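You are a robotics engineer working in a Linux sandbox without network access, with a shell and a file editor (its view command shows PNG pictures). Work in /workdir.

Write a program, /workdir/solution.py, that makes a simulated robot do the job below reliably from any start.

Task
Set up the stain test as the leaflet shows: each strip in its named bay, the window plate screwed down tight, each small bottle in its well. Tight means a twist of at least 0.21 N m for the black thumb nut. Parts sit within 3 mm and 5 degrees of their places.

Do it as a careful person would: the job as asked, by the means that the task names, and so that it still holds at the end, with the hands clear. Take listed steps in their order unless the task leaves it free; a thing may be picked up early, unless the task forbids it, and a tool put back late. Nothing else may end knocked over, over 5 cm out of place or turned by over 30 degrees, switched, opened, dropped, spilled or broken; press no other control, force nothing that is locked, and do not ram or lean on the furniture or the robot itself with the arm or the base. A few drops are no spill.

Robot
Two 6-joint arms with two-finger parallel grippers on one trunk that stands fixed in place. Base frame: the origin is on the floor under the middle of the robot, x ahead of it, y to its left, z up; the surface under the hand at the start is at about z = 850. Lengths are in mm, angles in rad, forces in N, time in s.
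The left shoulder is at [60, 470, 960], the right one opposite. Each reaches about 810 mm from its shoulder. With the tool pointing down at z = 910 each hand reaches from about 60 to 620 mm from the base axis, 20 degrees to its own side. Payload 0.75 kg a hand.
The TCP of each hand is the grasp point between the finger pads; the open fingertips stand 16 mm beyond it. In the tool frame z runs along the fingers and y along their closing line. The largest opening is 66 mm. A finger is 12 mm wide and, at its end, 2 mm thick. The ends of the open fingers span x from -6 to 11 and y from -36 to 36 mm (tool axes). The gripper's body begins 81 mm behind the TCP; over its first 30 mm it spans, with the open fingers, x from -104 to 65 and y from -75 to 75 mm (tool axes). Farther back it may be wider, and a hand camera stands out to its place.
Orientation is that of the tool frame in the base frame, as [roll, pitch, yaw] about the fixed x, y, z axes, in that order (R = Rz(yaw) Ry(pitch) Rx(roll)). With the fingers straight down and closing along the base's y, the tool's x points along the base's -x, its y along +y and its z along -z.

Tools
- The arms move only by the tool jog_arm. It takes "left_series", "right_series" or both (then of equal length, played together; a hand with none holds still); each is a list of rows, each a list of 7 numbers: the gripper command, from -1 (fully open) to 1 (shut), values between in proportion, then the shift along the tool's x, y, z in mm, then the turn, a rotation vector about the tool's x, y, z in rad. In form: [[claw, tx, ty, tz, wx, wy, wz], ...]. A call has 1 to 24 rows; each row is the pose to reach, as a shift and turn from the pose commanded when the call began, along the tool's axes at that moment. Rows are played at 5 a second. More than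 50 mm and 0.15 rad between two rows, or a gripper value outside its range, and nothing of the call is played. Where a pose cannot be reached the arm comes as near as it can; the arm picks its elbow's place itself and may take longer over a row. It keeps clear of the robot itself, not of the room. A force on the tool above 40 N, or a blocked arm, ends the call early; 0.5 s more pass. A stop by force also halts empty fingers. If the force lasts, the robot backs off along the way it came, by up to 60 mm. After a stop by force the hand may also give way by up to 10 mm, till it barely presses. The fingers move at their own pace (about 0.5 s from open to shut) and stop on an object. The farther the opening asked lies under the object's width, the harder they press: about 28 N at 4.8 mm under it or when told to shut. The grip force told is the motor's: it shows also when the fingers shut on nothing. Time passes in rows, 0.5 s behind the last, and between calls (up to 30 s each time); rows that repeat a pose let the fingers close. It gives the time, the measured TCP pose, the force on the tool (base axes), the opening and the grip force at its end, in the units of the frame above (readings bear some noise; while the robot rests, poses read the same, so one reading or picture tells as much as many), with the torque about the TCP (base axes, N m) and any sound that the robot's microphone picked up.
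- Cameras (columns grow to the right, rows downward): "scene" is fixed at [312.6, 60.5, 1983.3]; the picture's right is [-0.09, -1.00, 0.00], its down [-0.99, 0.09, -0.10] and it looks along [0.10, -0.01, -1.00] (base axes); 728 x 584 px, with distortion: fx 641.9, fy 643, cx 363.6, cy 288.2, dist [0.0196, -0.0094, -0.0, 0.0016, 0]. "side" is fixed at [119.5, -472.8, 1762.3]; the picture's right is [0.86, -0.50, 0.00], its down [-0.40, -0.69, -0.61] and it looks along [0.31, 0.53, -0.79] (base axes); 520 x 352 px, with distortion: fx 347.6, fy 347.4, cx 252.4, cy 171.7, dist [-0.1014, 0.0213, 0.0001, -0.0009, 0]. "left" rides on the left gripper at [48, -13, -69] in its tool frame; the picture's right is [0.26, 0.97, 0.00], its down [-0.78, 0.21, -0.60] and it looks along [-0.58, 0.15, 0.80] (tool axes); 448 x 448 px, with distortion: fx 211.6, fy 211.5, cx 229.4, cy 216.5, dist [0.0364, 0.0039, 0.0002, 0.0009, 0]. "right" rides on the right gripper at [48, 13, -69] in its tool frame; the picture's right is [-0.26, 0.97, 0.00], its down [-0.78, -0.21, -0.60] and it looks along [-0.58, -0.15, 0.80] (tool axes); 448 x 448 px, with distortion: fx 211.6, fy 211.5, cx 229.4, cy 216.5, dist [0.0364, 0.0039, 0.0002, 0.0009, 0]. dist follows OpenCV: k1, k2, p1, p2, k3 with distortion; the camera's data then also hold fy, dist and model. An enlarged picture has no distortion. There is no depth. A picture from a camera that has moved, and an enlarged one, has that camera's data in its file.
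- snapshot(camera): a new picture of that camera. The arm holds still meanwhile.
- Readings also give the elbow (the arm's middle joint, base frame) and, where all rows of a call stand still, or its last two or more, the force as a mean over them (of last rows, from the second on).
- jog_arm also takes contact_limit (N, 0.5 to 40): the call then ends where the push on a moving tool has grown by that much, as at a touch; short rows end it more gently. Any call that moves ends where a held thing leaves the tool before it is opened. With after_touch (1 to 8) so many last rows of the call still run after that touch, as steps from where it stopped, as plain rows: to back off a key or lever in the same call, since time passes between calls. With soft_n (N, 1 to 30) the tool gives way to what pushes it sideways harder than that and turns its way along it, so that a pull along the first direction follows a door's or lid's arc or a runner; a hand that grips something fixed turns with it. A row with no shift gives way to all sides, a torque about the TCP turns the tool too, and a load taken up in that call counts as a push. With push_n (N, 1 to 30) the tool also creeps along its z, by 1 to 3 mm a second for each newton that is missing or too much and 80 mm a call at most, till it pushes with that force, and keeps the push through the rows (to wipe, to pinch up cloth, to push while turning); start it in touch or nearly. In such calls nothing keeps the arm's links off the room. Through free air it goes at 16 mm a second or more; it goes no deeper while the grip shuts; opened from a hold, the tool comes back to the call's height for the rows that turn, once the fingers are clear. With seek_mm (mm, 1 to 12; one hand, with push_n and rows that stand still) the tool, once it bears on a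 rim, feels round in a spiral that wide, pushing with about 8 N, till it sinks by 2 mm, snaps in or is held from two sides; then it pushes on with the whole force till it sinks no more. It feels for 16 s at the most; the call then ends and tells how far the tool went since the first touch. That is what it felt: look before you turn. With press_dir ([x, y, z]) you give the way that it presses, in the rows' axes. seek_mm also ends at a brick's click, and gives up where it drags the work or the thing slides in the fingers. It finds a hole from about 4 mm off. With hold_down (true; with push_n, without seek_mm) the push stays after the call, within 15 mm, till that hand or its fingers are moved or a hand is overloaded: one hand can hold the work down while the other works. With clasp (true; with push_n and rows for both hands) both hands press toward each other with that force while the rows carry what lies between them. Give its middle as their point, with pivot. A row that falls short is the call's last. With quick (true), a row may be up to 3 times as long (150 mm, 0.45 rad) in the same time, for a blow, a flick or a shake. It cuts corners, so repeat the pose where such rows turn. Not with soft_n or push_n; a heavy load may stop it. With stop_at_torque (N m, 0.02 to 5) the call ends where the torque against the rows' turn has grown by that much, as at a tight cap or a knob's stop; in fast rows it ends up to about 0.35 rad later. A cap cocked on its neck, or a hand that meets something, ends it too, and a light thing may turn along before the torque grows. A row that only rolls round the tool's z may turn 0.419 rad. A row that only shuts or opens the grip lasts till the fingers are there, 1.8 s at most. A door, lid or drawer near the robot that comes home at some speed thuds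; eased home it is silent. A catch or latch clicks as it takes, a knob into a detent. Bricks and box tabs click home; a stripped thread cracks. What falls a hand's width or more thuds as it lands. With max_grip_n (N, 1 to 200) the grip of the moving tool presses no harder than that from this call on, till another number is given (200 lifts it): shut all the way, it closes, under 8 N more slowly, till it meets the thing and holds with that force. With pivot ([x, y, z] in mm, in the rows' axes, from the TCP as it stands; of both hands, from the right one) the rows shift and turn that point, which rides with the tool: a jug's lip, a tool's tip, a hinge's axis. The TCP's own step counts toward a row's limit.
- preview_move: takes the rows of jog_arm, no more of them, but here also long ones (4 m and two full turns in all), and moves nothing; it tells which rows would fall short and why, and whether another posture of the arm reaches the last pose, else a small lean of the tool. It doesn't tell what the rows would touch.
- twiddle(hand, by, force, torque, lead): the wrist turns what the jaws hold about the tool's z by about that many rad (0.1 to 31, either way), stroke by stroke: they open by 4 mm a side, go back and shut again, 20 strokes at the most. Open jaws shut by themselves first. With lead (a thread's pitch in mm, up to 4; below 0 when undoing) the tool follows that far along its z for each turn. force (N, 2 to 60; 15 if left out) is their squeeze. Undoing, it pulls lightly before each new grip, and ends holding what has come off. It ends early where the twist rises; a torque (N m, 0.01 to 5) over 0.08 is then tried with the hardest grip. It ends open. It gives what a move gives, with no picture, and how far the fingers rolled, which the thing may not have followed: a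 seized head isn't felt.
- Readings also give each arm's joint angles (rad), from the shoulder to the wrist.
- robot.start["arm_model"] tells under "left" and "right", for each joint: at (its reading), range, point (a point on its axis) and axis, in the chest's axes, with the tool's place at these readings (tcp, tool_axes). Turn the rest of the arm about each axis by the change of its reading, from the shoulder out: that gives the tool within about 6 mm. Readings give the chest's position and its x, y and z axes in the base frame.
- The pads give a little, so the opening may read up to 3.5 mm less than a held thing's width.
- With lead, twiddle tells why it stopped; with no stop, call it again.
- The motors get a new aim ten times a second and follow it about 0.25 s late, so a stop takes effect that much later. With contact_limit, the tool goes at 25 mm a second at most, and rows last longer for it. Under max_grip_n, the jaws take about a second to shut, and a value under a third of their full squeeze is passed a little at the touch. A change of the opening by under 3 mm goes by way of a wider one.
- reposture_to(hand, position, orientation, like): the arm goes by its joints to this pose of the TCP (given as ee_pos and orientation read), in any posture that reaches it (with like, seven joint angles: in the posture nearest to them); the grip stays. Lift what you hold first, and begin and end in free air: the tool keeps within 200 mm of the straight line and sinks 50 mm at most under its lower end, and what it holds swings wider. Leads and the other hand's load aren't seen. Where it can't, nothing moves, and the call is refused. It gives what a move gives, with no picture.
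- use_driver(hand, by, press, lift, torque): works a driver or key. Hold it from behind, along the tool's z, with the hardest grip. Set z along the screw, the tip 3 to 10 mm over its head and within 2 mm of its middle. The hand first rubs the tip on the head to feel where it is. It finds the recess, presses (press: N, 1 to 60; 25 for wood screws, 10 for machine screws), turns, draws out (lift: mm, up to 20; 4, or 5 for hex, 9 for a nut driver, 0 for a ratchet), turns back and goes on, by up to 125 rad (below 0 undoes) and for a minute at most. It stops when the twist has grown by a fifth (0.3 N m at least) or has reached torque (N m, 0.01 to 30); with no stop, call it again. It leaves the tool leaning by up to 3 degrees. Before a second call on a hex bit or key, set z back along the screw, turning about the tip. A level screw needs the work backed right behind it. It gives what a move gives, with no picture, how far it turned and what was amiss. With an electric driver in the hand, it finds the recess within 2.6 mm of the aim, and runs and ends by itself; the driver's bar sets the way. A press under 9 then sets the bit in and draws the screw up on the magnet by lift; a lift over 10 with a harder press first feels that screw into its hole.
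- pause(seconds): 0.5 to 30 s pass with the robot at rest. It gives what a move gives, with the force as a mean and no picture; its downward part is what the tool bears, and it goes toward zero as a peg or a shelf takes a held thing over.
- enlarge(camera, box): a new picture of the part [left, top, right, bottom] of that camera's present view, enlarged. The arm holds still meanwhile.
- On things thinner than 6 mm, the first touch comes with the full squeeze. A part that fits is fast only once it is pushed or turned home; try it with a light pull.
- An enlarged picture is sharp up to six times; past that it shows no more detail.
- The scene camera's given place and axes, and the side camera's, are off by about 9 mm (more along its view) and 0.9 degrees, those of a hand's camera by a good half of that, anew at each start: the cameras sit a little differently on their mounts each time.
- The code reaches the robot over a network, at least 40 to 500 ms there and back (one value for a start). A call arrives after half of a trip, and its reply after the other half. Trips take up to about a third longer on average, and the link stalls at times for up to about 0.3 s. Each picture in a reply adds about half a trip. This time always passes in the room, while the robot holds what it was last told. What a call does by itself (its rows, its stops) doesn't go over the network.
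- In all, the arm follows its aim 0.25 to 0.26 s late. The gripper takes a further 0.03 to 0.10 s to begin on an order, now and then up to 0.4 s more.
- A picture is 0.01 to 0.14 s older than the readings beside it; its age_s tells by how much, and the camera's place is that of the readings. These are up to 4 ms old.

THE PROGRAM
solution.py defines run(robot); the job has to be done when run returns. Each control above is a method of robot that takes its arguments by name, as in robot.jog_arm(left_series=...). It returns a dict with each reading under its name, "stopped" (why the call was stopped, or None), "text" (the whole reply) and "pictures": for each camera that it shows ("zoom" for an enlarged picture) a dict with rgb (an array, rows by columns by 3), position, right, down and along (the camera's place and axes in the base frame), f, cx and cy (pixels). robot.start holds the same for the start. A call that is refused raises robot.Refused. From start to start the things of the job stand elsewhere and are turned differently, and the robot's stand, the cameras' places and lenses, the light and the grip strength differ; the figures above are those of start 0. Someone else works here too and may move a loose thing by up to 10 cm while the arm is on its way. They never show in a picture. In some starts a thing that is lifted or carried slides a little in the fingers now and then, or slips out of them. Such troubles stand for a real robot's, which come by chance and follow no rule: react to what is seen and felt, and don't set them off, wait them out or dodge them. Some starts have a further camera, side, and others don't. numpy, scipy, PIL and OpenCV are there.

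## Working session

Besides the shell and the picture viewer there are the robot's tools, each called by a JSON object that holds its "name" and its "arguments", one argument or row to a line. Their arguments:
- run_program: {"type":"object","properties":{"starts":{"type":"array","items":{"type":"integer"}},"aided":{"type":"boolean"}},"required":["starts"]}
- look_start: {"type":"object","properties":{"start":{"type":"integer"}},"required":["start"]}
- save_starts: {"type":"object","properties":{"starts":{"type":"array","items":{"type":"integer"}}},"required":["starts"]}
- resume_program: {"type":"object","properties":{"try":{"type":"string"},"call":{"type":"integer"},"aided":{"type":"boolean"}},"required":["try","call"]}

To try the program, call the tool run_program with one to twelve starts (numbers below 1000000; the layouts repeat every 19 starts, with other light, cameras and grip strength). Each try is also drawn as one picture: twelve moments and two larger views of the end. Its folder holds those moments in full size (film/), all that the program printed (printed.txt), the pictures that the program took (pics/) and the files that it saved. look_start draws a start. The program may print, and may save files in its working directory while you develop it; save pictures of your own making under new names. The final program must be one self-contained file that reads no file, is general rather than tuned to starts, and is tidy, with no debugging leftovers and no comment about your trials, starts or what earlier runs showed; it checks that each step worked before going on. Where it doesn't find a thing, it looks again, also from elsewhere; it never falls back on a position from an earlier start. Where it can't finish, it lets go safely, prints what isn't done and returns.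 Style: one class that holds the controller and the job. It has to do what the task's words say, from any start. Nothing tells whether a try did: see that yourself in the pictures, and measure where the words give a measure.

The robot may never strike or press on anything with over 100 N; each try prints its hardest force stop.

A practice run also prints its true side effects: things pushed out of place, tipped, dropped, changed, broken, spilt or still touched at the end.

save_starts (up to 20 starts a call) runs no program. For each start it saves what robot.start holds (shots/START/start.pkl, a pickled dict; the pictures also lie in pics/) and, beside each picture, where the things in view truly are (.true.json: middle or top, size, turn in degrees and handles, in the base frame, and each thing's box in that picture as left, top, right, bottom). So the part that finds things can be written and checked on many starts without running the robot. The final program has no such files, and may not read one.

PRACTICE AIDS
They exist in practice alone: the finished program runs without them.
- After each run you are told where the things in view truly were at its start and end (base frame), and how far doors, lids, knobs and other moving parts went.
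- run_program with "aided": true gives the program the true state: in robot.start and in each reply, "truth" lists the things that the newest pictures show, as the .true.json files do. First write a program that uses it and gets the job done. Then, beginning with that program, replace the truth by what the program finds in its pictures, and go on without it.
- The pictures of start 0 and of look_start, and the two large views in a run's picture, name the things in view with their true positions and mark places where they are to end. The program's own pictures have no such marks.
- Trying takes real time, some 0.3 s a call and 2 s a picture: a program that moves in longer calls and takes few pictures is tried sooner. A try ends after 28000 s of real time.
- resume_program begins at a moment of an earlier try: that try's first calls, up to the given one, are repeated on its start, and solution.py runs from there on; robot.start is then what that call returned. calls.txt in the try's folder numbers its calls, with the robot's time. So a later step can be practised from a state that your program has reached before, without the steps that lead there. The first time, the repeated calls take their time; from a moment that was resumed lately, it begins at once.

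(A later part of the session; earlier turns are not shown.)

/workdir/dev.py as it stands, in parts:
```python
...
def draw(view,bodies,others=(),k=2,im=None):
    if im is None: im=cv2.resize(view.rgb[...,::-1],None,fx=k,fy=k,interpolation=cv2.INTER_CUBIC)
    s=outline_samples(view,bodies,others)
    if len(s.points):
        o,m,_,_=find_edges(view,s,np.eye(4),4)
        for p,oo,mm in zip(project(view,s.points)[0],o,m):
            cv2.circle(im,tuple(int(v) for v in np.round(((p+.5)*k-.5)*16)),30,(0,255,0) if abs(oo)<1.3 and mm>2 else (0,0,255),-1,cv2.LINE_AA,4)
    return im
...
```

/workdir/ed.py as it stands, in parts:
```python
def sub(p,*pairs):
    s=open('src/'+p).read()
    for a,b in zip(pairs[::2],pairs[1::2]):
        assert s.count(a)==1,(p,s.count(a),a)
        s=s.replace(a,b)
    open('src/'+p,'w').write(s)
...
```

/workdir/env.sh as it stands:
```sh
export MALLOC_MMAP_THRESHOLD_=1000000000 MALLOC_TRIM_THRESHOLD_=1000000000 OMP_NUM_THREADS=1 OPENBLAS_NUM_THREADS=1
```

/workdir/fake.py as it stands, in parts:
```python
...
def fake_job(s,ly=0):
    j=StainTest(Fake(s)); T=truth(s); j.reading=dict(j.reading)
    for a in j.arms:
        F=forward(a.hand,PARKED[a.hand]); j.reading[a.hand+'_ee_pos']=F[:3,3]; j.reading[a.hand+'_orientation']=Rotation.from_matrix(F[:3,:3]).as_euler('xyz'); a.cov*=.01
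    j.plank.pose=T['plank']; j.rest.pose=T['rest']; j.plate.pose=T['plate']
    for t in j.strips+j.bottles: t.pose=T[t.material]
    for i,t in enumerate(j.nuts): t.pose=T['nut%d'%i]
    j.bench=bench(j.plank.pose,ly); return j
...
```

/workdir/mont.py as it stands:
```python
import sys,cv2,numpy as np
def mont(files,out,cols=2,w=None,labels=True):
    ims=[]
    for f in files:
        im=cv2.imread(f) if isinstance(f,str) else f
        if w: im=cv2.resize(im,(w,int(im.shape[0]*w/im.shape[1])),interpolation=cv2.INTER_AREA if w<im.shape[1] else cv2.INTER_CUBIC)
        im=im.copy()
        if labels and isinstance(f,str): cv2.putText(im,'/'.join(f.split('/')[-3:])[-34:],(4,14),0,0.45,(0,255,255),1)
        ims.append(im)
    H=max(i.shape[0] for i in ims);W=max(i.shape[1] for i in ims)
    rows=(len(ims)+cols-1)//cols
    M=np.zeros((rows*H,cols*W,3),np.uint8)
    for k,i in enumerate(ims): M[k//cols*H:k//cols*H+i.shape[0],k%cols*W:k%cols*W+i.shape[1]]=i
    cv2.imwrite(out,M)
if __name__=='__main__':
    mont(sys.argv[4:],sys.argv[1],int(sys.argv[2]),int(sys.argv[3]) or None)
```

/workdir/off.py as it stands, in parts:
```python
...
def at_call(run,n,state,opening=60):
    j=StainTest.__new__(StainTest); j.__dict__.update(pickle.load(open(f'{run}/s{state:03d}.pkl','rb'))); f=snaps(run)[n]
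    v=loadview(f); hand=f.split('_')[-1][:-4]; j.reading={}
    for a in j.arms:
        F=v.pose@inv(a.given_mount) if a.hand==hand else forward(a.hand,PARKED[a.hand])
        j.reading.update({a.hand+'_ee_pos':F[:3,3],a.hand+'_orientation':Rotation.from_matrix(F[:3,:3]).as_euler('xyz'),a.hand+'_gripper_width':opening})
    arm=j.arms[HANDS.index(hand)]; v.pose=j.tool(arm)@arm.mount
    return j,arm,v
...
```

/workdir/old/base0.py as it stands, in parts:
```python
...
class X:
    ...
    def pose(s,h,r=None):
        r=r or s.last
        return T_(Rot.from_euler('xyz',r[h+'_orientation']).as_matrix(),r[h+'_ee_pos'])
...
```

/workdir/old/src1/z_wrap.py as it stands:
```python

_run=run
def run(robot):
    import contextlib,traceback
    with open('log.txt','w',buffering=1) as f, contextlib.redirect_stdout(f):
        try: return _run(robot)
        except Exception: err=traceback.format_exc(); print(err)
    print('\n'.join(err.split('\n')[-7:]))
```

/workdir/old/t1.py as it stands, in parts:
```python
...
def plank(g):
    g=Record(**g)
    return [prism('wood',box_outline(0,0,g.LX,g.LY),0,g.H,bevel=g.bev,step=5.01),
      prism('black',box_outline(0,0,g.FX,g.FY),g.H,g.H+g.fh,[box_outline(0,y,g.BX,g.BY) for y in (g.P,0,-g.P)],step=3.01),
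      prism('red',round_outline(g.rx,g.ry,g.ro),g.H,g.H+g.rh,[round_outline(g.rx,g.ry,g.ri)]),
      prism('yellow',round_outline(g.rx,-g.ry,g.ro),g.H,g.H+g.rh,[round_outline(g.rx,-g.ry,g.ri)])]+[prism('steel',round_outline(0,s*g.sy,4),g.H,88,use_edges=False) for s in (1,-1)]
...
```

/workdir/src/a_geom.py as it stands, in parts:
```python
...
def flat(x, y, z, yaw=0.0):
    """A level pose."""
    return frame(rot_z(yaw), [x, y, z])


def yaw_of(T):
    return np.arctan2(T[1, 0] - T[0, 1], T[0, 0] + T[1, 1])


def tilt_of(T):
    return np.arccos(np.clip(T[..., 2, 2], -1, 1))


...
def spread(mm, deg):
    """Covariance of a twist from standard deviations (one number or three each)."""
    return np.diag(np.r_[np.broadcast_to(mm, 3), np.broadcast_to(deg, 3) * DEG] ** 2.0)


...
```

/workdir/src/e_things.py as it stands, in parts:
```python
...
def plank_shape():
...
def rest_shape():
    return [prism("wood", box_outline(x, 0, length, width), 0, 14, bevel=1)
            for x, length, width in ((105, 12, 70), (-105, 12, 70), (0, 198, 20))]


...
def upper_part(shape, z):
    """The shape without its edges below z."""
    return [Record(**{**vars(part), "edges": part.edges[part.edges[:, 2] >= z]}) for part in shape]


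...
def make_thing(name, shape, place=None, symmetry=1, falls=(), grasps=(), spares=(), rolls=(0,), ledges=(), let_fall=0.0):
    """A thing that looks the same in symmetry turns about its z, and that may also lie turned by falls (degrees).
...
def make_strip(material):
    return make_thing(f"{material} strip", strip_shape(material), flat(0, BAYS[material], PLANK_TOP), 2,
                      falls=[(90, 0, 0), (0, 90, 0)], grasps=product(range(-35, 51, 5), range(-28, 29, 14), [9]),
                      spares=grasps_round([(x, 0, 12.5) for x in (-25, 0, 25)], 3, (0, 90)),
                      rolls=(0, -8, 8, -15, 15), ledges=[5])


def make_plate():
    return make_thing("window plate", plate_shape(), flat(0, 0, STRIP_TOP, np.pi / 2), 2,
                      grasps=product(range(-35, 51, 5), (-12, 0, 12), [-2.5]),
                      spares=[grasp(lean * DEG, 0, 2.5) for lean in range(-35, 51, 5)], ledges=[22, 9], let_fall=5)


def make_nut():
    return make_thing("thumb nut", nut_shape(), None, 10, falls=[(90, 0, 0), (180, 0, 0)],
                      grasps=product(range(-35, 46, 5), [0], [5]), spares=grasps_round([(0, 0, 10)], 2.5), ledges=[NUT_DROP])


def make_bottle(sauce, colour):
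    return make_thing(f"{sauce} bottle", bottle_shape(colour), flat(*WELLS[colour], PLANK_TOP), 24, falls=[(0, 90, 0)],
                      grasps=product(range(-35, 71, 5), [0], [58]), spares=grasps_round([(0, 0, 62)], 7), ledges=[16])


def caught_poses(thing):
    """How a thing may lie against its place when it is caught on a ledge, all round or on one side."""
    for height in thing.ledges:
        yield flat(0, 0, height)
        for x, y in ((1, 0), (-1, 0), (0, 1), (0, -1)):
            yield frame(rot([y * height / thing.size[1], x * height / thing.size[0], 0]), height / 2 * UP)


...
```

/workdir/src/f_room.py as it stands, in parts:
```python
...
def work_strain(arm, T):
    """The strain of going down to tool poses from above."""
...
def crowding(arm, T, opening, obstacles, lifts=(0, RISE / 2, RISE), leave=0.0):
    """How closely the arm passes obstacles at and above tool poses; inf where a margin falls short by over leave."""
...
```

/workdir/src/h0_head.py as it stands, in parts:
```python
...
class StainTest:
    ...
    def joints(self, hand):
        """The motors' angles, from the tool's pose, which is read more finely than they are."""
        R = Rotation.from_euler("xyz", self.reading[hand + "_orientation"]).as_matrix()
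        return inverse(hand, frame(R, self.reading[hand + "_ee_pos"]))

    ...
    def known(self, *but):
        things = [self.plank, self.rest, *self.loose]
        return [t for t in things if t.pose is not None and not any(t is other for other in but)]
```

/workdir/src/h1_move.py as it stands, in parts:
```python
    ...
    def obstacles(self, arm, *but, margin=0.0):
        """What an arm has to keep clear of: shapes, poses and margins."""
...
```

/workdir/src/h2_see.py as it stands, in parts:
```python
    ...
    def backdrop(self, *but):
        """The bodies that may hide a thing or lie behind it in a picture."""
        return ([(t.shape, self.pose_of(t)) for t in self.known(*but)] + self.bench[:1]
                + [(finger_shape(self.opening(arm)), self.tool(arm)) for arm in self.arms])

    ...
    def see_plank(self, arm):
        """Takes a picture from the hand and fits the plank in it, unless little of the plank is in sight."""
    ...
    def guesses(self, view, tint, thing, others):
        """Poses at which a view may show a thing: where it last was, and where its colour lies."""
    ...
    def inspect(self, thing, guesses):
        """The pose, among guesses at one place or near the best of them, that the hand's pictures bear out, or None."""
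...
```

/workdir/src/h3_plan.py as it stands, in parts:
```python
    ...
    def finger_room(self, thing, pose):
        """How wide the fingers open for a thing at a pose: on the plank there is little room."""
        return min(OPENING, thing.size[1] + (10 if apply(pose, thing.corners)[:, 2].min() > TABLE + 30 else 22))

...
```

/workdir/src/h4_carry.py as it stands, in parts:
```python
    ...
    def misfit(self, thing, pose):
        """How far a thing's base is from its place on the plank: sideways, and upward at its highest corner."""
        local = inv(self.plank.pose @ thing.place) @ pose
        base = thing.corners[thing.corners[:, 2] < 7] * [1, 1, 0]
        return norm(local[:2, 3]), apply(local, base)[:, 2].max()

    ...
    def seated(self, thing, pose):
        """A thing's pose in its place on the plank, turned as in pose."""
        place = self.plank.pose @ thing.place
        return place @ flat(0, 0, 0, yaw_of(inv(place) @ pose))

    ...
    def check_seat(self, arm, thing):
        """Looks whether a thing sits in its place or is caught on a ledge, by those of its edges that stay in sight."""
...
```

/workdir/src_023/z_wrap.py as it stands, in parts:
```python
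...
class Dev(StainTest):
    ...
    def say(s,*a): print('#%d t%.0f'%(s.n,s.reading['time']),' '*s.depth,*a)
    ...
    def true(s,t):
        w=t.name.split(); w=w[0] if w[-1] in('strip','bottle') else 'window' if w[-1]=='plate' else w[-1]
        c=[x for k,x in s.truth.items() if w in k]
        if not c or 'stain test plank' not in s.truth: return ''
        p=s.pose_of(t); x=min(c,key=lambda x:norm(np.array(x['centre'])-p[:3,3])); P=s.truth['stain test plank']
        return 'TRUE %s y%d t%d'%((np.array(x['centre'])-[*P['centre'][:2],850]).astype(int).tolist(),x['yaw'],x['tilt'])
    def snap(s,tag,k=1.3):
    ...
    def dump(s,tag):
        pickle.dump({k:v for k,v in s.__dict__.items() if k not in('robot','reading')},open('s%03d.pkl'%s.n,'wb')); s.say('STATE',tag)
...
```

```bash
cd /workdir; cat src/z_wrap.py fake.py t2.py off.py dev.py
```

```text
# ======== development only
import pickle,time,sys
np.set_printoptions(precision=1,suppress=True,linewidth=200)
def fmt(t): return np.r_[t[:3],t[3:]/DEG]
_fit=fit; LAST=[None]
def fit(views,bodies,others,centre,cov,tries=3):
    r=_fit(views,bodies,others,centre,cov,tries); LAST[0]=(r,views[0],[(s,r.D@p) for s,p in bodies],others,views[0].pose.copy()); return r
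class Dev(StainTest):
    n=0; truth={}; depth=0
    def say(s,*a): print('#%d t%.0f'%(s.n,s.reading['time']),' '*s.depth,*a)
    def call(s,name,**k):
        r=super().call(name,**k); s.n+=1
        for t in r.get('truth',[]): s.truth[t['name']+('%d'%(t['centre'][2]>900)+'LR'[int(t['centre'][1]<s.plank.pose[1,3])] if 'nut' in t['name'] and s.plank.pose is not None else '')]=t
        x=[l for l in r['text'].split('\n') if not l.startswith(('left_','right_','chest','time','taken','truth','stops so far')) and 'joints allow' not in l and 'of its own' not in l]
        if x: s.say('   |',' | '.join(x)[:250])
        return r
    def true(s,t):
        w=t.name.split(); w=w[0] if w[-1] in('strip','bottle') else 'window' if w[-1]=='plate' else w[-1]
        c=[x for k,x in s.truth.items() if w in k]
        if not c or 'stain test plank' not in s.truth: return ''
        p=s.pose_of(t); x=min(c,key=lambda x:norm(np.array(x['centre'])-p[:3,3])); P=s.truth['stain test plank']
        return 'TRUE %s y%d t%d'%((np.array(x['centre'])-[*P['centre'][:2],850]).astype(int).tolist(),x['yaw'],x['tilt'])
    def snap(s,tag,k=1.3):
        r,v,B,O,pose=LAST[0]; keep=v.pose; v.pose=pose
        im=cv2.resize(v.rgb[...,::-1],None,fx=k,fy=k,interpolation=cv2.INTER_CUBIC); t0=time.process_time()
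        e=outline_samples(v,B,O,250)
        if len(e.points):
            o,m,_,_=find_edges(v,e,np.eye(4),4)
            for p,oo,mm in zip(project(v,e.points)[0],o,m):
                cv2.circle(im,tuple(int(x) for x in np.round(((p+.5)*k-.5)*16)),18,(0,255,0) if abs(oo)<1.3 and mm>2 else (0,0,255),-1,cv2.LINE_AA,4)
        v.pose=keep; cv2.imwrite('d%03d_%s.jpg'%(s.n,tag.split()[0]),im)
    def res(s): r=LAST[0][0]; return '%s sh%.2f n%d'%(fmt(r.twist),r.share,r.count)
    def observe(s,arm,view,thing,cov):
        ok=super().observe(arm,view,thing,cov); s.say('see',thing.name[:7],s.res(),'' if ok else 'FAIL'); s.snap(thing.name); return ok
    def see_fingers(s,arm):
        super().see_fingers(arm); s.say('FINGERS',fmt(gap(arm.given_mount,arm.mount)),s.res())
    def see_load(s,arm,view):
        ok=super().see_load(arm,view); s.say('load',s.res(),'' if ok else 'FAIL'); s.snap('load'); return ok
    def search(s,view,tint,thing,others):
        p=super().search(view,tint,thing,others)
        if p is None or thing.pose is None or norm((p-thing.pose)[:3,3])>3: s.say('search',thing.name[:7],None if p is None else (p[:3,3],round(yaw_of(p)/DEG),round(tilt_of(p)/DEG)),'sh%.2f'%LAST[0][0].share)
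        return p
    def plan(s,thing,ends,spots=None):
        t0=time.process_time(); c=super().plan(thing,ends,spots)
        if spots is None: s.say('PLAN',thing.name,c and '%s n%d c%.1f lean %.0f off %.0f to %s'%(c.arm.hand,c.count,c.total,(180-tilt_of(c.grasp)/DEG)*np.sign(c.grasp[0,2]),apply(c.grasp,[4.8,0,9])[0],c.target[:3,3]),'%.1fs'%(time.process_time()-t0))
        return c
    def settle(s,arm,T,**k):
        n=s.n; super().settle(arm,T,**k); s.say('settle',s.n-n,fmt(gap(s.tool(arm),T)),'bias',(arm.bias*1000).round().astype(int))
    def swing(s,arm,ps):
        try: super().swing(arm,ps)
        finally: s.say('swing',arm.hand,len(ps),'miss',(1000*(ps[-1]-s.joints(arm.hand))).round().astype(int))
    def nip(s,arm,poses):
        n=s.n; s.log=[]; r=super().nip(arm,poses); s.say('NIP',r,'lean %.0f'%(180-tilt_of(poses[0])/DEG),' '.join(s.log)); return r
    def line(s,arm,*p,**k):
        r=super().line(arm,*p,**k)
        if k.get('free')==False:
            x='%.2f/%.1f'%(s.reading[arm.hand+'_moment'][2],s.opening(arm)); s.log=getattr(s,'log',[])+[x]
            if 'stop_at_torque' in k: s.say('stroke',r,x,fmt(gap(s.tool(arm),p[-1]))[[0,1,2,5]])
        return r
    def screw(s,nut,t):
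        try: super().screw(nut,t)
        finally: s.say('SCREW','%.2f'%nut.turns,nut.tight,s.true(nut))
    def plan_strokes(s,nut):
        p=super().plan_strokes(nut); s.say('PLAN strokes',p.arm.hand,'lean %.0f arc %.0f'%(180-tilt_of(p.grasp)/DEG,(p.first-p.last)/DEG)); return p
    def grip(s,arm,o):
        super().grip(arm,o); s.say('grip',o,s.opening(arm),s.reading[arm.hand+'_grasp_force'])
    def misfit(s,t,pose):
        m=super().misfit(t,pose); s.say('MISFIT',t.name[:7],'%.1f %.1f'%m,s.true(t)); return m
    def check_seat(s,arm,t):
        try: super().check_seat(arm,t)
        finally: s.say('SEAT',t.name,t.mounted,s.res()); s.snap('seat')
    def tighten(s):
        s.dump('tighten'); super().tighten()
    def survey(s):
        super().survey(); s.dump('survey')
    def dump(s,tag):
        pickle.dump({k:v for k,v in s.__dict__.items() if k not in('robot','reading')},open('s%03d.pkl'%s.n,'wb')); s.say('STATE',tag)
    @classmethod
    def resumed(c,robot,path):
        s=c.__new__(c); s.__dict__.update(pickle.load(open(path,'rb'))); s.robot,s.reading=robot,robot.start; return s
def run(robot):
    import contextlib,traceback
    with open('log.txt','w',buffering=1) as f, contextlib.redirect_stdout(f):
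        err=''
        try: experiment(robot)
        except Exception: err=traceback.format_exc(); print(err)
    print('\n'.join(err.split('\n')[-5:])[-300:])
from dev import *
class Fake:
    class Refused(Exception): pass
    def __init__(s,n): s.start=pickle.load(open(f'/workdir/shots/{n}/start.pkl','rb'))
def fake_job(s,ly=0):
    j=StainTest(Fake(s)); T=truth(s); j.reading=dict(j.reading)
    for a in j.arms:
        F=forward(a.hand,PARKED[a.hand]); j.reading[a.hand+'_ee_pos']=F[:3,3]; j.reading[a.hand+'_orientation']=Rotation.from_matrix(F[:3,:3]).as_euler('xyz'); a.cov*=.01
    j.plank.pose=T['plank']; j.rest.pose=T['rest']; j.plate.pose=T['plate']
    for t in j.strips+j.bottles: t.pose=T[t.material]
    for i,t in enumerate(j.nuts): t.pose=T['nut%d'%i]
    j.bench=bench(j.plank.pose,ly); return j
def fake_bare(j):
    G=table_grid(TABLE+45); ob=[(t.shape,shifted(t.pose,[0,0,45-5-t.pose[2,3]+TABLE-6*(t.name=='thumb nut')]),0) for t in j.known()]+[(j.bench[0][0],shifted(j.bench[0][1],[0,0,45]),0)]
    free=(gaps(G,np.zeros(1),ob)>3)&(G[...,0]>j.plank.pose[0,3]-230)&(G[...,0]<j.plank.pose[0,3]+290)
    j.bare=CELL*ndimage.distance_transform_edt(free)
from fake import *
import sys
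LY=[52,-16,72,80,-52,24,0,20,50,32,-16,-84,-20,-32,20,-108,12,-60,24]
for s in map(int,sys.argv[1:]):
    j=fake_job(s,LY[s]); out=[]; t0=time.time()
    j.nuts.sort(key=lambda n:-n.pose[1,3])
    for n,y in zip(j.nuts,(STUD_Y,-STUD_Y)): n.place=flat(0,y,STUD_TOP-NUT_DROP)
    for t in j.strips+[j.plate]+j.nuts+j.bottles:
        fake_bare(j)
        try:
            p=j.plan(t,[shifted(j.plank.pose@t.place,t.let_fall*UP)]); assert p; out.append('%s %s%d c%.0f l%.0f/%.0f '%(t.name[:3],p.arm.hand[0],p.count,p.total,180-tilt_of(p.tool)/DEG,180-tilt_of(p.grasp)/DEG))
        except AssertionError: out.append(t.name[:3]+' NONE')
        t.pose=j.plank.pose@t.place; t.mounted=True
    print(s,j.plank.pose[:2,3].astype(int),'|'.join(out),'%.0fs'%(time.time()-t0),flush=True)
from dev import *
def snaps(run):
    calls=[int(l.split()[0]) for l in open(f'{run}/calls.txt') if l.strip().endswith('snapshot')]
    pics=sorted((f for f in glob.glob(f'{run}/pics/*.png') if not os.path.basename(f).startswith('000')),key=lambda f:int(os.path.basename(f).split('_')[0]))
    return dict(zip(calls[-len(pics):],pics))
def at_call(run,n,state,opening=60):
    j=StainTest.__new__(StainTest); j.__dict__.update(pickle.load(open(f'{run}/s{state:03d}.pkl','rb'))); f=snaps(run)[n]
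    v=loadview(f); hand=f.split('_')[-1][:-4]; j.reading={}
    for a in j.arms:
        F=v.pose@inv(a.given_mount) if a.hand==hand else forward(a.hand,PARKED[a.hand])
        j.reading.update({a.hand+'_ee_pos':F[:3,3],a.hand+'_orientation':Rotation.from_matrix(F[:3,:3]).as_euler('xyz'),a.hand+'_gripper_width':opening})
    arm=j.arms[HANDS.index(hand)]; v.pose=j.tool(arm)@arm.mount
    return j,arm,v
def parked(run,state):
    j=StainTest.__new__(StainTest); j.__dict__.update(pickle.load(open(f'{run}/s{state:03d}.pkl','rb'))); j.reading={}
    for a in j.arms:
        F=forward(a.hand,PARKED[a.hand]); j.reading.update({a.hand+'_ee_pos':F[:3,3],a.hand+'_orientation':Rotation.from_matrix(F[:3,:3]).as_euler('xyz'),a.hand+'_gripper_width':60})
    return j
import json,glob,pickle,os,time
import numpy as np
np.set_printoptions(precision=2,suppress=True,linewidth=200)
os.system('cat /workdir/src/[a-h]*.py > /tmp/all_%d.py'%os.getpid()); _f='/tmp/all_%d.py'%os.getpid(); exec(compile(open(_f).read(),_f,'exec'))
from mont import mont
def loadpic(f):
    p=json.load(open(f[:-4]+'.json')); p['rgb']=cv2.imread(f)[...,::-1].copy(); return p
def loadview(f): return make_view(loadpic(f))
def draw(view,bodies,others=(),k=2,im=None):
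    if im is None: im=cv2.resize(view.rgb[...,::-1],None,fx=k,fy=k,interpolation=cv2.INTER_CUBIC)
    s=outline_samples(view,bodies,others)
    if len(s.points):
        o,m,_,_=find_edges(view,s,np.eye(4),4)
        for p,oo,mm in zip(project(view,s.points)[0],o,m):
            cv2.circle(im,tuple(int(v) for v in np.round(((p+.5)*k-.5)*16)),30,(0,255,0) if abs(oo)<1.3 and mm>2 else (0,0,255),-1,cv2.LINE_AA,4)
    return im
def truth(s,cam='scene'):
    T={}
    for c in ('scene','side','left','right'):
        f=f'/workdir/shots/{s%19}/pics/000_{c}.true.json'
        for t in json.load(open(f))['things']:
            w=t['name'].split(); P=flat(*t['centre'][:2],t['foot_top_z'][0],t['yaw']*DEG+np.pi/2)
            if 'strip' in w: k=w[0]
            elif 'plank' in w: k='plank'
            elif 'rest' in w: k='rest'; P=P@flat(0,0,0,np.pi/2)
            elif 'plate' in w: k='plate'; P=P@flat(0,0,0,np.pi/2)
            elif 'leaflet' in w: k='leaflet'; P=flat(*t['centre'],t['yaw']*DEG+np.pi/2)
            elif 'nut' in w:
                P=P@flat(0,0,0,-np.pi/2); k='nut0' if 'nut0' not in T or norm(T['nut0'][:2,3]-P[:2,3])<5 else 'nut1'
            elif 'bottle' in w: k='red' if 'ketchup' in w else 'yellow'
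            else: continue
            T[k]=P
    return T
```

```bash
cd /workdir; . ./env.sh; cat ed.py; python - <<'E'
from ed import *
sub('src/z_wrap.py','''    def plan(s,thing,ends,spots=None):
        t0=time.process_time(); c=super().plan(thing,ends,spots)
        if spots is None: s.say(''','''    def inspect(s,thing,guesses):
        t0=time.process_time(); p=super().inspect(thing,guesses); s.say('INSPECT',thing.name,len(guesses),'at',guesses[0][:3,3],'->',None if p is None else (p[:3,3],round(yaw_of(p)/DEG),round(tilt_of(p)/DEG)),'sh%.2f'%LAST[0][0].share,'%.1fs'%(time.process_time()-t0)); s.snap('inspect'); return p
    def track_down(s,thing,view,tint):
        s.say('TRACK',thing.name); s.dump('track')
        try: super().track_down(thing,view,tint)
        finally: s.say('TRACKED',thing.name,thing.mounted,s.true(thing) if thing.pose is not None else None)
    def plan(s,thing,ends):
        t0=time.process_time(); c=super().plan(thing,ends)
        s.say(''')
E
(python t2.py 0 1 2 3 4 5 6 7 8 9 > /tmp/a.txt 2>&1 &) ; python t2.py 10 11 12 13 14 15 16 17 18 > /tmp/b.txt 2>&1; sleep 20; cat /tmp/a.txt /tmp/b.txt
```

```text
def sub(p,*pairs):
    s=open('src/'+p).read()
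    for a,b in zip(pairs[::2],pairs[1::2]):
        assert s.count(a)==1,(p,s.count(a),a)
        s=s.replace(a,b)
    open('src/'+p,'w').write(s)
def cut(p,a,b,new):
    s=open('src/'+p).read(); i=s.index(a); j=s.index(b,i) if b else len(s); open('src/'+p,'w').write(s[:i]+new+s[j:])
0 [510  40] pla l1 c3 l15/15 |pin l1 c6 l30/30 |com l2 c13 l0/0 |win l1 c8 l35/35 |thu r2 c10 l15/15 |thu r1 c3 l20/20 |ket r2 c12 l20/20 |mus r1 c3 l20/20  4s
1 [510 -60] pla l1 c8 l40/40 |pin l2 c12 l0/0 |com l2 c10 l5/5 |win r1 c7 l30/30 |thu r1 c12 l45/45 |thu r1 c1 l10/10 |ket r2 c13 l15/15 |mus r1 c2 l15/15  4s
2 [510 -60] pla l1 c9 l35/35 |pin l2 c12 l0/0 |com l2 c10 l15/15 |win r1 c7 l30/30 |thu r1 c12 l45/45 |thu r1 c1 l10/10 |ket r2 c13 l15/15 |mus r1 c2 l15/15  4s
3 [510  40] pla l1 c3 l15/15 |pin l1 c6 l30/30 |com l2 c13 l0/0 |win l1 c8 l35/35 |thu r2 c10 l15/15 |thu r1 c3 l20/20 |ket r2 c12 l15/15 |mus r1 c3 l20/20  4s
4 [460 -60] pla l1 c7 l31/30 |pin l2 c9 l5/5 |com l2 c9 l0/0 |win r1 c4 l20/20 |thu r1 c8 l40/40 |thu r1 c1 l0/0 |ket r1 c15 l55/55 |mus r1 c2 l15/15  4s
5 [460 -60] pla l1 c5 l30/30 |pin l2 c10 l0/0 |com l2 c17 l26/25 |win r1 c4 l20/20 |thu r1 c8 l40/40 |thu r1 c1 l10/10 |ket r2 c12 l15/15 |mus r1 c2 l15/15  5s
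6 [460 -60] pla l1 c7 l30/30 |pin l2 c10 l10/10 |com l2 c10 l10/10 |win r1 c4 l20/20 |thu r1 c9 l40/40 |thu r1 c1 l0/0 |ket r2 c12 l15/15 |mus r1 c2 l15/15  4s
7 [510  40] pla l1 c3 l15/15 |pin l1 c6 l30/30 |com l2 c15 l15/15 |win l1 c8 l35/35 |thu r2 c9 l0/0 |thu r1 c3 l20/20 |ket r2 c13 l25/25 |mus r1 c3 l20/20  3s
8 [460 -10] pla l1 c3 l10/10 |pin l1 c7 l30/30 |com l2 c10 l0/0 |win r1 c6 l30/30 |thu l1 c10 l40/40 |thu r1 c1 l5/5 |ket r2 c14 l15/15 |mus r1 c2 l15/15  4s
9 [ 560 -110] pla l2 c21 l30/30 |pin l2 c14 l25/25 |com l2 c13 l25/25 |win r1 c9 l35/35 |thu r1 c11 l45/45 |thu NONE|ket r2 c16 l20/20 |mus r1 c2 l15/15  5s
10 [510 -60] pla l1 c15 l26/25 |pin l2 c14 l8/0 |com l2 c10 l10/10 |win r1 c7 l30/30 |thu r1 c12 l45/45 |thu r1 c1 l10/10 |ket r2 c13 l15/15 |mus r1 c2 l15/15  4s
11 [460 -10] pla l1 c3 l10/10 |pin l1 c7 l35/35 |com r1 c8 l35/35 |win r1 c6 l30/30 |thu r2 c9 l0/0 |thu r1 c2 l0/0 |ket r2 c12 l15/15 |mus r1 c2 l15/15  7s
12 [460  40] pla l1 c3 l5/5 |pin l1 c3 l20/20 |com l1 c11 l35/35 |win l1 c5 l20/20 |thu r2 c10 l0/0 |thu r1 c2 l15/15 |ket l1 c13 l50/50 |mus r1 c2 l15/15  3s
13 [460  40] pla l1 c2 l10/10 |pin l1 c3 l20/20 |com l1 c11 l35/35 |win l1 c5 l25/25 |thu r2 c8 l0/0 |thu r1 c2 l15/15 |ket r2 c12 l15/15 |mus r1 c2 l15/15  4s
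14 [460 -10] pla l1 c3 l15/15 |pin l1 c7 l35/35 |com l2 c10 l0/0 |win r1 c6 l30/30 |thu r2 c9 l5/5 |thu r1 c1 l5/5 |ket r2 c12 l15/15 |mus r1 c2 l15/15  6s
15 [460  90] pla l1 c3 l10/10 |pin l1 c2 l10/10 |com l1 c5 l30/30 |win l1 c3 l10/10 |thu r2 c8 l0/0 |thu r1 c3 l20/20 |ket r2 c12 l15/15 |mus r1 c3 l15/15  9s
16 [510 -10] pla l1 c10 l21/20 |pin l1 c12 l40/40 |com l2 c11 l5/5 |win r1 c10 l35/35 |thu r2 c11 l10/10 |thu r1 c5 l10/10 |ket r2 c13 l15/15 |mus r1 c2 l15/15  4s
17 [510 -10] pla l1 c5 l30/30 |pin l1 c12 l40/40 |com l2 c11 l0/0 |win r1 c10 l40/40 |thu r2 c10 l5/5 |thu r1 c2 l15/15 |ket r2 c12 l15/15 |mus r1 c2 l15/15  3s
18 [510  40] pla l1 c3 l15/15 |pin l1 c6 l30/30 |com l2 c13 l0/0 |win l1 c8 l35/35 |thu r2 c9 l0/0 |thu r1 c6 l35/35 |ket r2 c12 l20/20 |mus r1 c3 l20/20  3sTraceback (most recent call last):
  File "<stdin>", line 2, in <module>
  File "/workdir/ed.py", line 2, in sub
    s=open('src/'+p).read()
      ~~~~^^^^^^^^^^
FileNotFoundError: [Errno 2] No such file or directory: 'src/src/z_wrap.py'
```

```bash
cd /workdir; . ./env.sh; python - <<'E'
from ed import *
sub('z_wrap.py','''    def plan(s,thing,ends,spots=None):
        t0=time.process_time(); c=super().plan(thing,ends,spots)
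        if spots is None: s.say(''','''    def inspect(s,thing,guesses):
        t0=time.process_time(); p=super().inspect(thing,guesses); s.say('INSPECT',thing.name,len(guesses),'at',guesses[0][:3,3],'->',None if p is None else (p[:3,3],round(yaw_of(p)/DEG),round(tilt_of(p)/DEG)),'sh%.2f'%LAST[0][0].share,'%.1fs'%(time.process_time()-t0)); s.snap('inspect'); return p
    def track_down(s,thing,view,tint):
        s.say('TRACK',thing.name); s.dump('track')
        try: super().track_down(thing,view,tint)
        finally: s.say('TRACKED',thing.name,thing.mounted,s.true(thing) if thing.pose is not None else None)
    def plan(s,thing,ends):
        t0=time.process_time(); c=super().plan(thing,ends)
        s.say(''')
E
python - <<'E'
from fake import *
j=fake_job(9,32)
for t in j.known(): print(t.name,t.pose[:3,3],round(yaw_of(t.pose)/DEG))
j.nuts.sort(key=lambda n:-n.pose[1,3])
for n,y in zip(j.nuts,(STUD_Y,-STUD_Y)): n.place=flat(0,y,STUD_TOP-NUT_DROP)
for t in j.strips+[j.plate,j.nuts[0]]:
    t.pose=j.plank.pose@t.place; t.mounted=True
n=j.nuts[1]
for arm in j.arms:
    T=(n.pose@n.variants[:,None]@n.grasps)
    c=work_strain(arm,T); p=np.isfinite(c); print(arm.hand,p.sum(),c.min())
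    if p.any():
        cr=crowding(arm,T[p],j.finger_room(n,n.pose),j.obstacles(arm,n)); print(np.isfinite(cr).sum())
        for o in j.obstacles(arm,n):
            k=np.isfinite(crowding(arm,T[p],j.finger_room(n,n.pose),[o])).sum()
            if k<p.sum(): print(o[1][:3,3],k)
E
rm -f v/a.png; python mont.py v/a.png 1 900 shots/9/pics/000_scene.png
```

```text
plank [ 560. -110.  850.] 0
plate rest [ 408. -125.  850.] 95
window plate [ 408. -125.  864.] 95
ketchup bottle [ 521. -390.  850.] -159
mustard bottle [ 602. -495.  850.] 169
plastic strip [640. 206. 850.] 3
pine strip [492. 272. 850.] 51
composite strip [405.  95. 850.] 162
thumb nut [ 588. -427.  850.] 65
thumb nut [ 385. -349.  850.] -175
left 0 inf
right 125 0.03631151453018177
0
[ 560. -110.  850.] 118
[ 560. -110.  915.] 124
[ 521. -390.  850.] 25
[ 602. -495.  850.] 36
```

View /workdir/v/a.png

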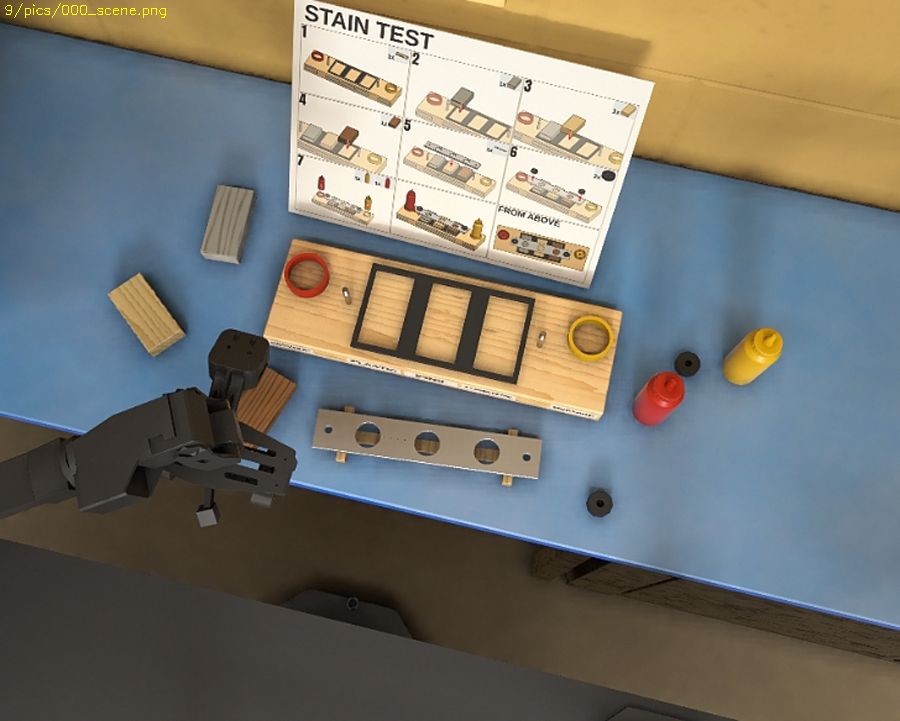

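```bash
cd /workdir; . ./env.sh; cat >> off.py <<'E'
def renew(j):
    old=j.loose; P,Rr=j.plank.pose,j.rest.pose
    j.plank, j.rest = make_thing("plank", plank_shape()), make_thing("plate rest", rest_shape())
    j.plate, j.nuts = make_plate(), [make_nut(), make_nut()]
    j.strips = [make_strip(material) for material in BAYS]
    j.bottles = [make_bottle("ketchup", "red"), make_bottle("mustard", "yellow")]
    j.loose = [j.plate, *j.bottles, *j.strips, *j.nuts]
    j.plank.pose,j.rest.pose=P,Rr
    for a,b in zip(j.loose,old): a.pose,a.mounted=b.pose,b.mounted
    for a in j.arms: a.load=None
    j.last_sight=None
E
for s in 5 6 10 11; do echo == $s; ls runs/023_start$s/*.pkl | tr '\n' ' '; echo; grep -nE 'SEAT window|STATE' runs/023_start$s/log.txt | cut -c1-150 | head -12; done
```

```text
== 5
runs/023_start5/s007.pkl runs/023_start5/s024.pkl runs/023_start5/s055.pkl runs/023_start5/s077.pkl runs/023_start5/s107.pkl runs/023_start5/s121.pkl runs/023_start5/s122.pkl runs/023_start5/s148.pkl runs/023_start5/s187.pkl runs/023_start5/s210.pkl runs/023_start5/s211.pkl runs/023_start5/s241.pkl runs/023_start5/s271.pkl runs/023_start5/s335.pkl runs/023_start5/s583.pkl runs/023_start5/s611.pkl runs/023_start5/s640.pkl 
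12:#7 t17  STATE survey
29:#24 t60  STATE survey
52:#55 t116  STATE survey
69:#77 t159  STATE survey
93:#107 t214  STATE survey
111:#121 t244  STATE survey
112:#122 t244  STATE survey
150:#148 t299  STATE survey
204:#187 t363  STATE survey
230:#210 t398  STATE survey
231:#211 t398  STATE survey
273:#239 t443  SEAT window plate True [ 0.9  0.4  0.5 -1.2 -0.   0.1] sh0.90 n170
== 6
runs/023_start6/s007.pkl runs/023_start6/s024.pkl runs/023_start6/s051.pkl runs/023_start6/s052.pkl runs/023_start6/s064.pkl runs/023_start6/s065.pkl runs/023_start6/s088.pkl runs/023_start6/s124.pkl runs/023_start6/s139.pkl runs/023_start6/s140.pkl runs/023_start6/s155.pkl runs/023_start6/s156.pkl runs/023_start6/s182.pkl runs/023_start6/s211.pkl runs/023_start6/s238.pkl runs/023_start6/s240.pkl runs/023_start6/s241.pkl runs/023_start6/s243.pkl runs/023_start6/s244.pkl runs/023_start6/s246.pkl runs/023_start6/s247.pkl runs/023_start6/s249.pkl runs/023_start6/s250.pkl runs/023_start6/s252.pkl runs/023_start6/s253.pkl runs/023_start6/s255.pkl runs/023_start6/s256.pkl runs/023_start6/s258.pkl runs/023_start6/s259.pkl 
12:#7 t16  STATE survey
29:#24 t53  STATE survey
54:#51 t98  STATE survey
55:#52 t98  STATE survey
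68:#64 t121  STATE survey
69:#65 t121  STATE survey
104:#88 t160  STATE survey
152:#124 t209  STATE survey
176:#139 t233  STATE survey
177:#140 t233  STATE survey
201:#155 t257  STATE survey
202:#156 t257  STATE survey
== 10
runs/023_start10/s007.pkl runs/023_start10/s024.pkl runs/023_start10/s074.pkl runs/023_start10/s110.pkl runs/023_start10/s135.pkl runs/023_start10/s185.pkl runs/023_start10/s209.pkl runs/023_start10/s235.pkl runs/023_start10/s294.pkl runs/023_start10/s296.pkl runs/023_start10/s297.pkl runs/023_start10/s299.pkl runs/023_start10/s300.pkl runs/023_start10/s302.pkl runs/023_start10/s303.pkl runs/023_start10/s305.pkl runs/023_start10/s306.pkl runs/023_start10/s308.pkl runs/023_start10/s309.pkl runs/023_start10/s311.pkl runs/023_start10/s312.pkl runs/023_start10/s314.pkl runs/023_start10/s315.pkl 
12:#7 t16  STATE survey
29:#24 t54  STATE survey
64:#74 t137  STATE survey
87:#110 t186  STATE survey
104:#135 t225  STATE survey
127:#185 t284  STATE survey
144:#209 t322  STATE survey
167:#235 t362  STATE survey
188:#292 t419  SEAT window plate False [ 0.4  2.   2.9  1.5  0.  -0.4] sh0.71 n134
190:#294 t424  STATE survey
193:#296 t426  STATE survey
194:#297 t426  STATE survey
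== 11
runs/023_start11/s007.pkl runs/023_start11/s024.pkl runs/023_start11/s051.pkl runs/023_start11/s082.pkl runs/023_start11/s110.pkl runs/023_start11/s111.pkl runs/023_start11/s137.pkl runs/023_start11/s166.pkl runs/023_start11/s191.pkl runs/023_start11/s215.pkl runs/023_start11/s242.pkl runs/023_start11/s437.pkl runs/023_start11/s461.pkl runs/023_start11/s520.pkl 
12:#7 t15  STATE survey
29:#24 t50  STATE survey
52:#51 t93  STATE survey
75:#82 t144  STATE survey
101:#110 t188  STATE survey
102:#111 t188  STATE survey
144:#137 t229  STATE survey
186:#164 t266  SEAT window plate True [-0.6 -0.4 -0.6 -0.1  0.  -0. ] sh0.89 n159
189:#166 t271  STATE survey
230:#191 t310  STATE survey
266:#215 t354  STATE survey
309:#242 t386  STATE tighten
```

```bash
cd /workdir; . ./env.sh; cat > t10.py <<'E'
from off import *
import re
for s in (1,2,3,4,5,6,7,10,11,15):
    run=f'runs/023_start{s}'; states=sorted(int(f[-7:-4]) for f in glob.glob(run+'/s*.pkl'))
    log=open(run+'/log.txt').read().split('\n')
    for i,l in enumerate(log):
        m=re.match(r'#(\d+) t\d+ +SEAT (\w+ \w+) (\w+)',l)
        if not m: continue
        n=int(m[1]); st=min([x for x in states if x>=n],default=None)
        if st is None: continue
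        try: j,arm,v=at_call(run,n,st)
        except KeyError: print('nokey',s,n); continue
        renew(j); j.screwed_down=False
        t=[t for t in j.loose if t.name==m[2]]
        if m[2]=='thumb nut': continue
        t=t[0]
        t.mounted=False
        if t.pose is None: t.pose=j.plank.pose@t.place
        # refit plank in this view
        j.hand_view=lambda a:v
        arm.seen_at=j.joints(arm.hand)
        t0=time.time()
        try: j.check_seat(arm,t); r='%s misfit %.1f %.1f tilt %.1f'%(t.mounted,*j.misfit(t,t.pose),tilt_of(t.pose)/DEG)
        except Setback as e: r=str(e)
        tr=[x for x in log[max(0,i-3):i+1] if 'TRUE' in x]
        print(s,n,t.name[:9],m[3],'->',r,'|',tr[-1][tr[-1].index('TRUE'):] if tr else '','%.1fs'%(time.time()-t0),flush=True)
E
python t10.py 2>&1 | tail -70
```

```text
1 51 plastic s True -> True misfit 0.0 0.0 tilt 0.0 | TRUE [0, 75, 53] y90 t0 0.2s
1 128 pine stri True -> True misfit 0.0 0.0 tilt 0.0 | TRUE [1, 0, 53] y-90 t0 0.4s
1 178 composite True -> True misfit 0.0 0.0 tilt 0.0 | TRUE [1, -75, 53] y90 t0 0.3s
1 230 window pl True -> True misfit 0.0 0.0 tilt 0.0 | TRUE [0, -1, 70] y-90 t0 0.6s
1 644 ketchup b True -> False misfit 3.5 -2.2 tilt 0.6 | TRUE [23, 184, 111] y93 t0 0.4s
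2 53 plastic s True -> True misfit 0.0 0.0 tilt 0.0 | TRUE [-1, 75, 53] y-90 t0 0.3s
2 115 pine stri True -> True misfit 0.0 0.0 tilt 0.0 | TRUE [0, 0, 53] y-90 t0 0.4s
2 173 composite True -> False misfit 1.7 5.1 tilt 5.6 | TRUE [0, -75, 53] y-90 t0 0.4s
nokey 2 262
2 695 ketchup b True -> True misfit 0.0 0.0 tilt 0.0 | TRUE [20, 185, 111] y-74 t0 0.3s
3 54 plastic s True -> True misfit 0.0 0.0 tilt 0.0 | TRUE [1, 75, 53] y-90 t0 0.2s
3 82 pine stri True -> True misfit 0.0 0.0 tilt 0.0 | TRUE [1, -1, 53] y90 t0 0.2s
3 156 composite True -> True misfit 0.0 0.0 tilt 0.0 | TRUE [1, -75, 53] y-90 t0 0.2s
3 187 window pl True -> True misfit 0.0 0.0 tilt 0.0 | TRUE [0, 1, 70] y-90 t0 0.5s
3 665 ketchup b True -> True misfit 0.0 0.0 tilt 0.0 | TRUE [21, 185, 111] y-120 t0 0.3s
4 65 plastic s True -> True misfit 0.0 0.0 tilt 0.0 | TRUE [0, 75, 53] y90 t0 0.3s
4 118 pine stri True -> True misfit 0.0 0.0 tilt 0.0 | TRUE [0, 0, 53] y90 t0 0.2s
4 167 composite True -> False misfit 0.6 5.0 tilt 2.8 | TRUE [0, -75, 53] y90 t0 0.2s
4 196 window pl True -> True misfit 0.0 0.0 tilt 0.0 | TRUE [0, -1, 70] y-90 t0 0.7s
nokey 4 287
4 559 ketchup b True -> True misfit 0.0 0.0 tilt 0.0 | TRUE [18, 185, 111] y-113 t0 0.3s
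5 53 plastic s True -> True misfit 0.0 0.0 tilt 0.0 | TRUE [0, 76, 53] y90 t0 0.2s
5 105 pine stri True -> True misfit 0.0 0.0 tilt 0.0 | TRUE [0, 0, 53] y-90 t0 0.3s
5 185 composite True -> True misfit 0.0 0.0 tilt 0.0 | TRUE [0, -75, 53] y90 t0 0.3s
5 239 window pl True -> True misfit 0.0 0.0 tilt 0.0 | TRUE [0, -1, 74] y-90 t2 0.6s
nokey 5 335
5 638 ketchup b True -> False misfit 3.0 -1.9 tilt 0.8 | TRUE [20, 184, 111] y177 t0 0.4s
6 48 plastic s True -> True misfit 0.0 -0.0 tilt 0.0 | TRUE [0, 75, 53] y-90 t0 0.3s
6 122 pine stri True -> True misfit 0.0 0.0 tilt 0.0 | TRUE [0, 1, 53] y90 t0 0.2s
6 209 composite True -> True misfit 0.0 0.0 tilt 0.0 | TRUE [1, -74, 53] y90 t0 0.3s
6 236 window pl False -> False misfit 1.2 8.9 tilt 0.1 | TRUE [-1, -1, 78] y-90 t1 0.6s
7 64 plastic s True -> True misfit 0.0 0.0 tilt 0.0 | TRUE [0, 75, 53] y-91 t0 0.2s
7 96 pine stri True -> True misfit 0.0 0.0 tilt 0.0 | TRUE [0, 0, 53] y90 t0 0.3s
7 165 composite True -> True misfit 0.0 0.0 tilt 0.0 | TRUE [1, -75, 53] y90 t0 0.3s
7 192 window pl True -> True misfit 0.0 0.0 tilt 0.0 | TRUE [0, 0, 70] y-90 t0 0.7s
7 670 ketchup b True -> True misfit 0.0 0.0 tilt 0.0 | TRUE [19, 185, 111] y-96 t0 0.3s
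10 108 plastic s True -> True misfit 0.0 0.0 tilt 0.0 | TRUE [0, 75, 53] y90 t0 0.2s
10 183 pine stri True -> True misfit 0.0 0.0 tilt 0.0 | TRUE [1, 1, 53] y-90 t0 0.2s
10 233 composite True -> True misfit 0.0 0.0 tilt 0.0 | TRUE [1, -74, 53] y90 t0 0.3s
nokey 10 292
11 49 plastic s True -> True misfit 0.0 -0.0 tilt 0.0 | TRUE [0, 75, 53] y-90 t0 0.3s
11 80 pine stri True -> True misfit 0.0 0.0 tilt 0.0 | TRUE [0, 0, 53] y90 t0 0.3s
11 135 composite True -> True misfit 0.0 0.0 tilt 0.0 | TRUE [1, -74, 53] y-90 t0 0.2s
11 164 window pl True -> True misfit 0.0 0.0 tilt 0.0 | TRUE [-1, 0, 70] y-90 t0 0.6s
11 518 ketchup b True -> True misfit 0.0 0.0 tilt 0.0 | TRUE [19, 184, 111] y161 t0 0.4s
15 50 plastic s True -> False misfit 1.8 4.9 tilt 5.7 | TRUE [1, 75, 53] y-90 t0 0.3s
15 97 pine stri True -> True misfit 0.0 0.0 tilt 0.0 | TRUE [0, 0, 53] y90 t0 0.3s
15 127 composite True -> True misfit 0.0 0.0 tilt 0.0 | TRUE [0, -75, 53] y-90 t0 0.4s
15 155 window pl False -> False misfit 1.7 8.8 tilt 0.1 | TRUE [-1, 1, 78] y-90 t1 0.6s
15 192 window pl True -> True misfit 0.0 -0.0 tilt 0.0 | TRUE [0, 1, 70] y-90 t0 0.7s
```

```bash
cd /workdir; . ./env.sh; cat > t11.py <<'E'
from off import *
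import sys
ims=[]
for s,n,name in [(2,173,'composite strip'),(4,167,'composite strip'),(15,50,'plastic strip'),(5,239,'window plate'),(11,164,'window plate'),(6,236,'window plate'),(1,644,'ketchup bottle'),(5,638,'ketchup bottle')]:
    run=f'runs/023_start{s}'; states=sorted(int(f[-7:-4]) for f in glob.glob(run+'/s*.pkl'))
    st=min(x for x in states if x>=n); j,arm,v=at_call(run,n,st,60 if 'bottle' not in name else 54); renew(j)
    thing=[t for t in j.loose if t.name==name][0]; thing.mounted=False
    j.hand_view=lambda a:v
    for _ in range(2):
        arm.cov[LOCAL, LOCAL] += np.diag(ERROR_SPREAD[LOCAL] ** 2); view=j.see_plank(arm)
    shape=upper_part(thing.shape, min(thing.ledges[0] + 1, thing.size[2] / 2)); seat=j.seated(thing,thing.pose)
    guesses = [(seat, 0.6, 0)] + [(seat @ lift, 0.6, 0.04) for lift in caught_poses(thing)] + [(seat, 5, 0.15)]
    out=[]
    for k,(pose, mm, handicap) in enumerate(guesses):
        f = fit([view], [(shape, pose)], j.backdrop(thing), pose[:3, 3], spread([mm, mm, mm / 2], [mm / 3, mm / 3, mm]), 1)
        out.append('%.2f/%d(%.1f)'%(f.share,f.count,f.twist@inv(spread([mm, mm, mm / 2], [mm / 3, mm / 3, mm]))@f.twist))
        if k==0:
            im=draw(view,[(shape,f.D@pose)],j.backdrop(thing),k=1.5); cv2.imwrite(f'v/c{len(ims)}.png',im); ims.append(f'v/c{len(ims)}.png')
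    print(s,n,name,*out)
mont('v/a.png',3,430,ims) if False else os.system('rm -f v/a.png; python mont.py v/a.png 3 430 '+' '.join(ims))
E
python t11.py
```

```text
2 173 composite strip 0.81/74(0.3) 0.62/57(0.5) 0.87/77(2.6) 0.81/75(1.4) 0.88/79(8.5) 0.83/74(9.7) 0.93/85(0.7)
4 167 composite strip 0.74/58(0.7) 0.79/69(0.6) 0.92/81(1.1) 0.71/62(0.3) 0.80/47(2.8) 0.86/71(9.6) 0.94/81(2.1)
15 50 plastic strip 0.86/48(0.1) 0.65/56(1.1) 0.74/61(1.1) 0.84/66(0.5) 0.69/59(5.2) 0.92/55(10.7) 0.88/53(1.6)
5 239 window plate 0.83/153(3.3) 0.38/79(10.6) 0.62/119(3.3) 0.47/97(4.2) 0.58/86(1.3) 0.62/111(3.0) 0.54/104(1.8) 0.82/154(1.7) 0.67/125(2.1) 0.80/145(0.7) 0.71/137(3.6) 0.94/179(2.0)
11 164 window plate 0.86/158(2.1) 0.33/68(8.0) 0.54/105(1.4) 0.42/81(2.5) 0.56/77(8.0) 0.57/107(1.1) 0.45/83(0.6) 0.69/127(0.4) 0.56/103(0.2) 0.76/142(7.3) 0.62/112(1.9) 0.89/159(0.2)
6 236 window plate 0.43/77(2.5) 0.38/78(0.8) 0.65/123(1.7) 0.51/101(3.3) 0.53/85(3.0) 0.72/137(0.9) 0.88/169(6.9) 0.63/116(1.0) 0.86/161(0.3) 0.48/88(1.2) 0.77/146(1.8) 0.92/169(8.0)
1 644 ketchup bottle 0.67/42(0.6) 0.30/23(0.7) 0.13/13(0.9) 0.45/13(5.8) 0.27/21(2.5) 0.15/11(0.0) 0.85/55(1.5)
5 638 ketchup bottle 0.69/39(0.5) 0.41/28(3.0) 0.24/21(0.0) 0.31/9(0.2) 0.15/11(1.1) 0.16/14(5.7) 0.86/45(1.2)
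```

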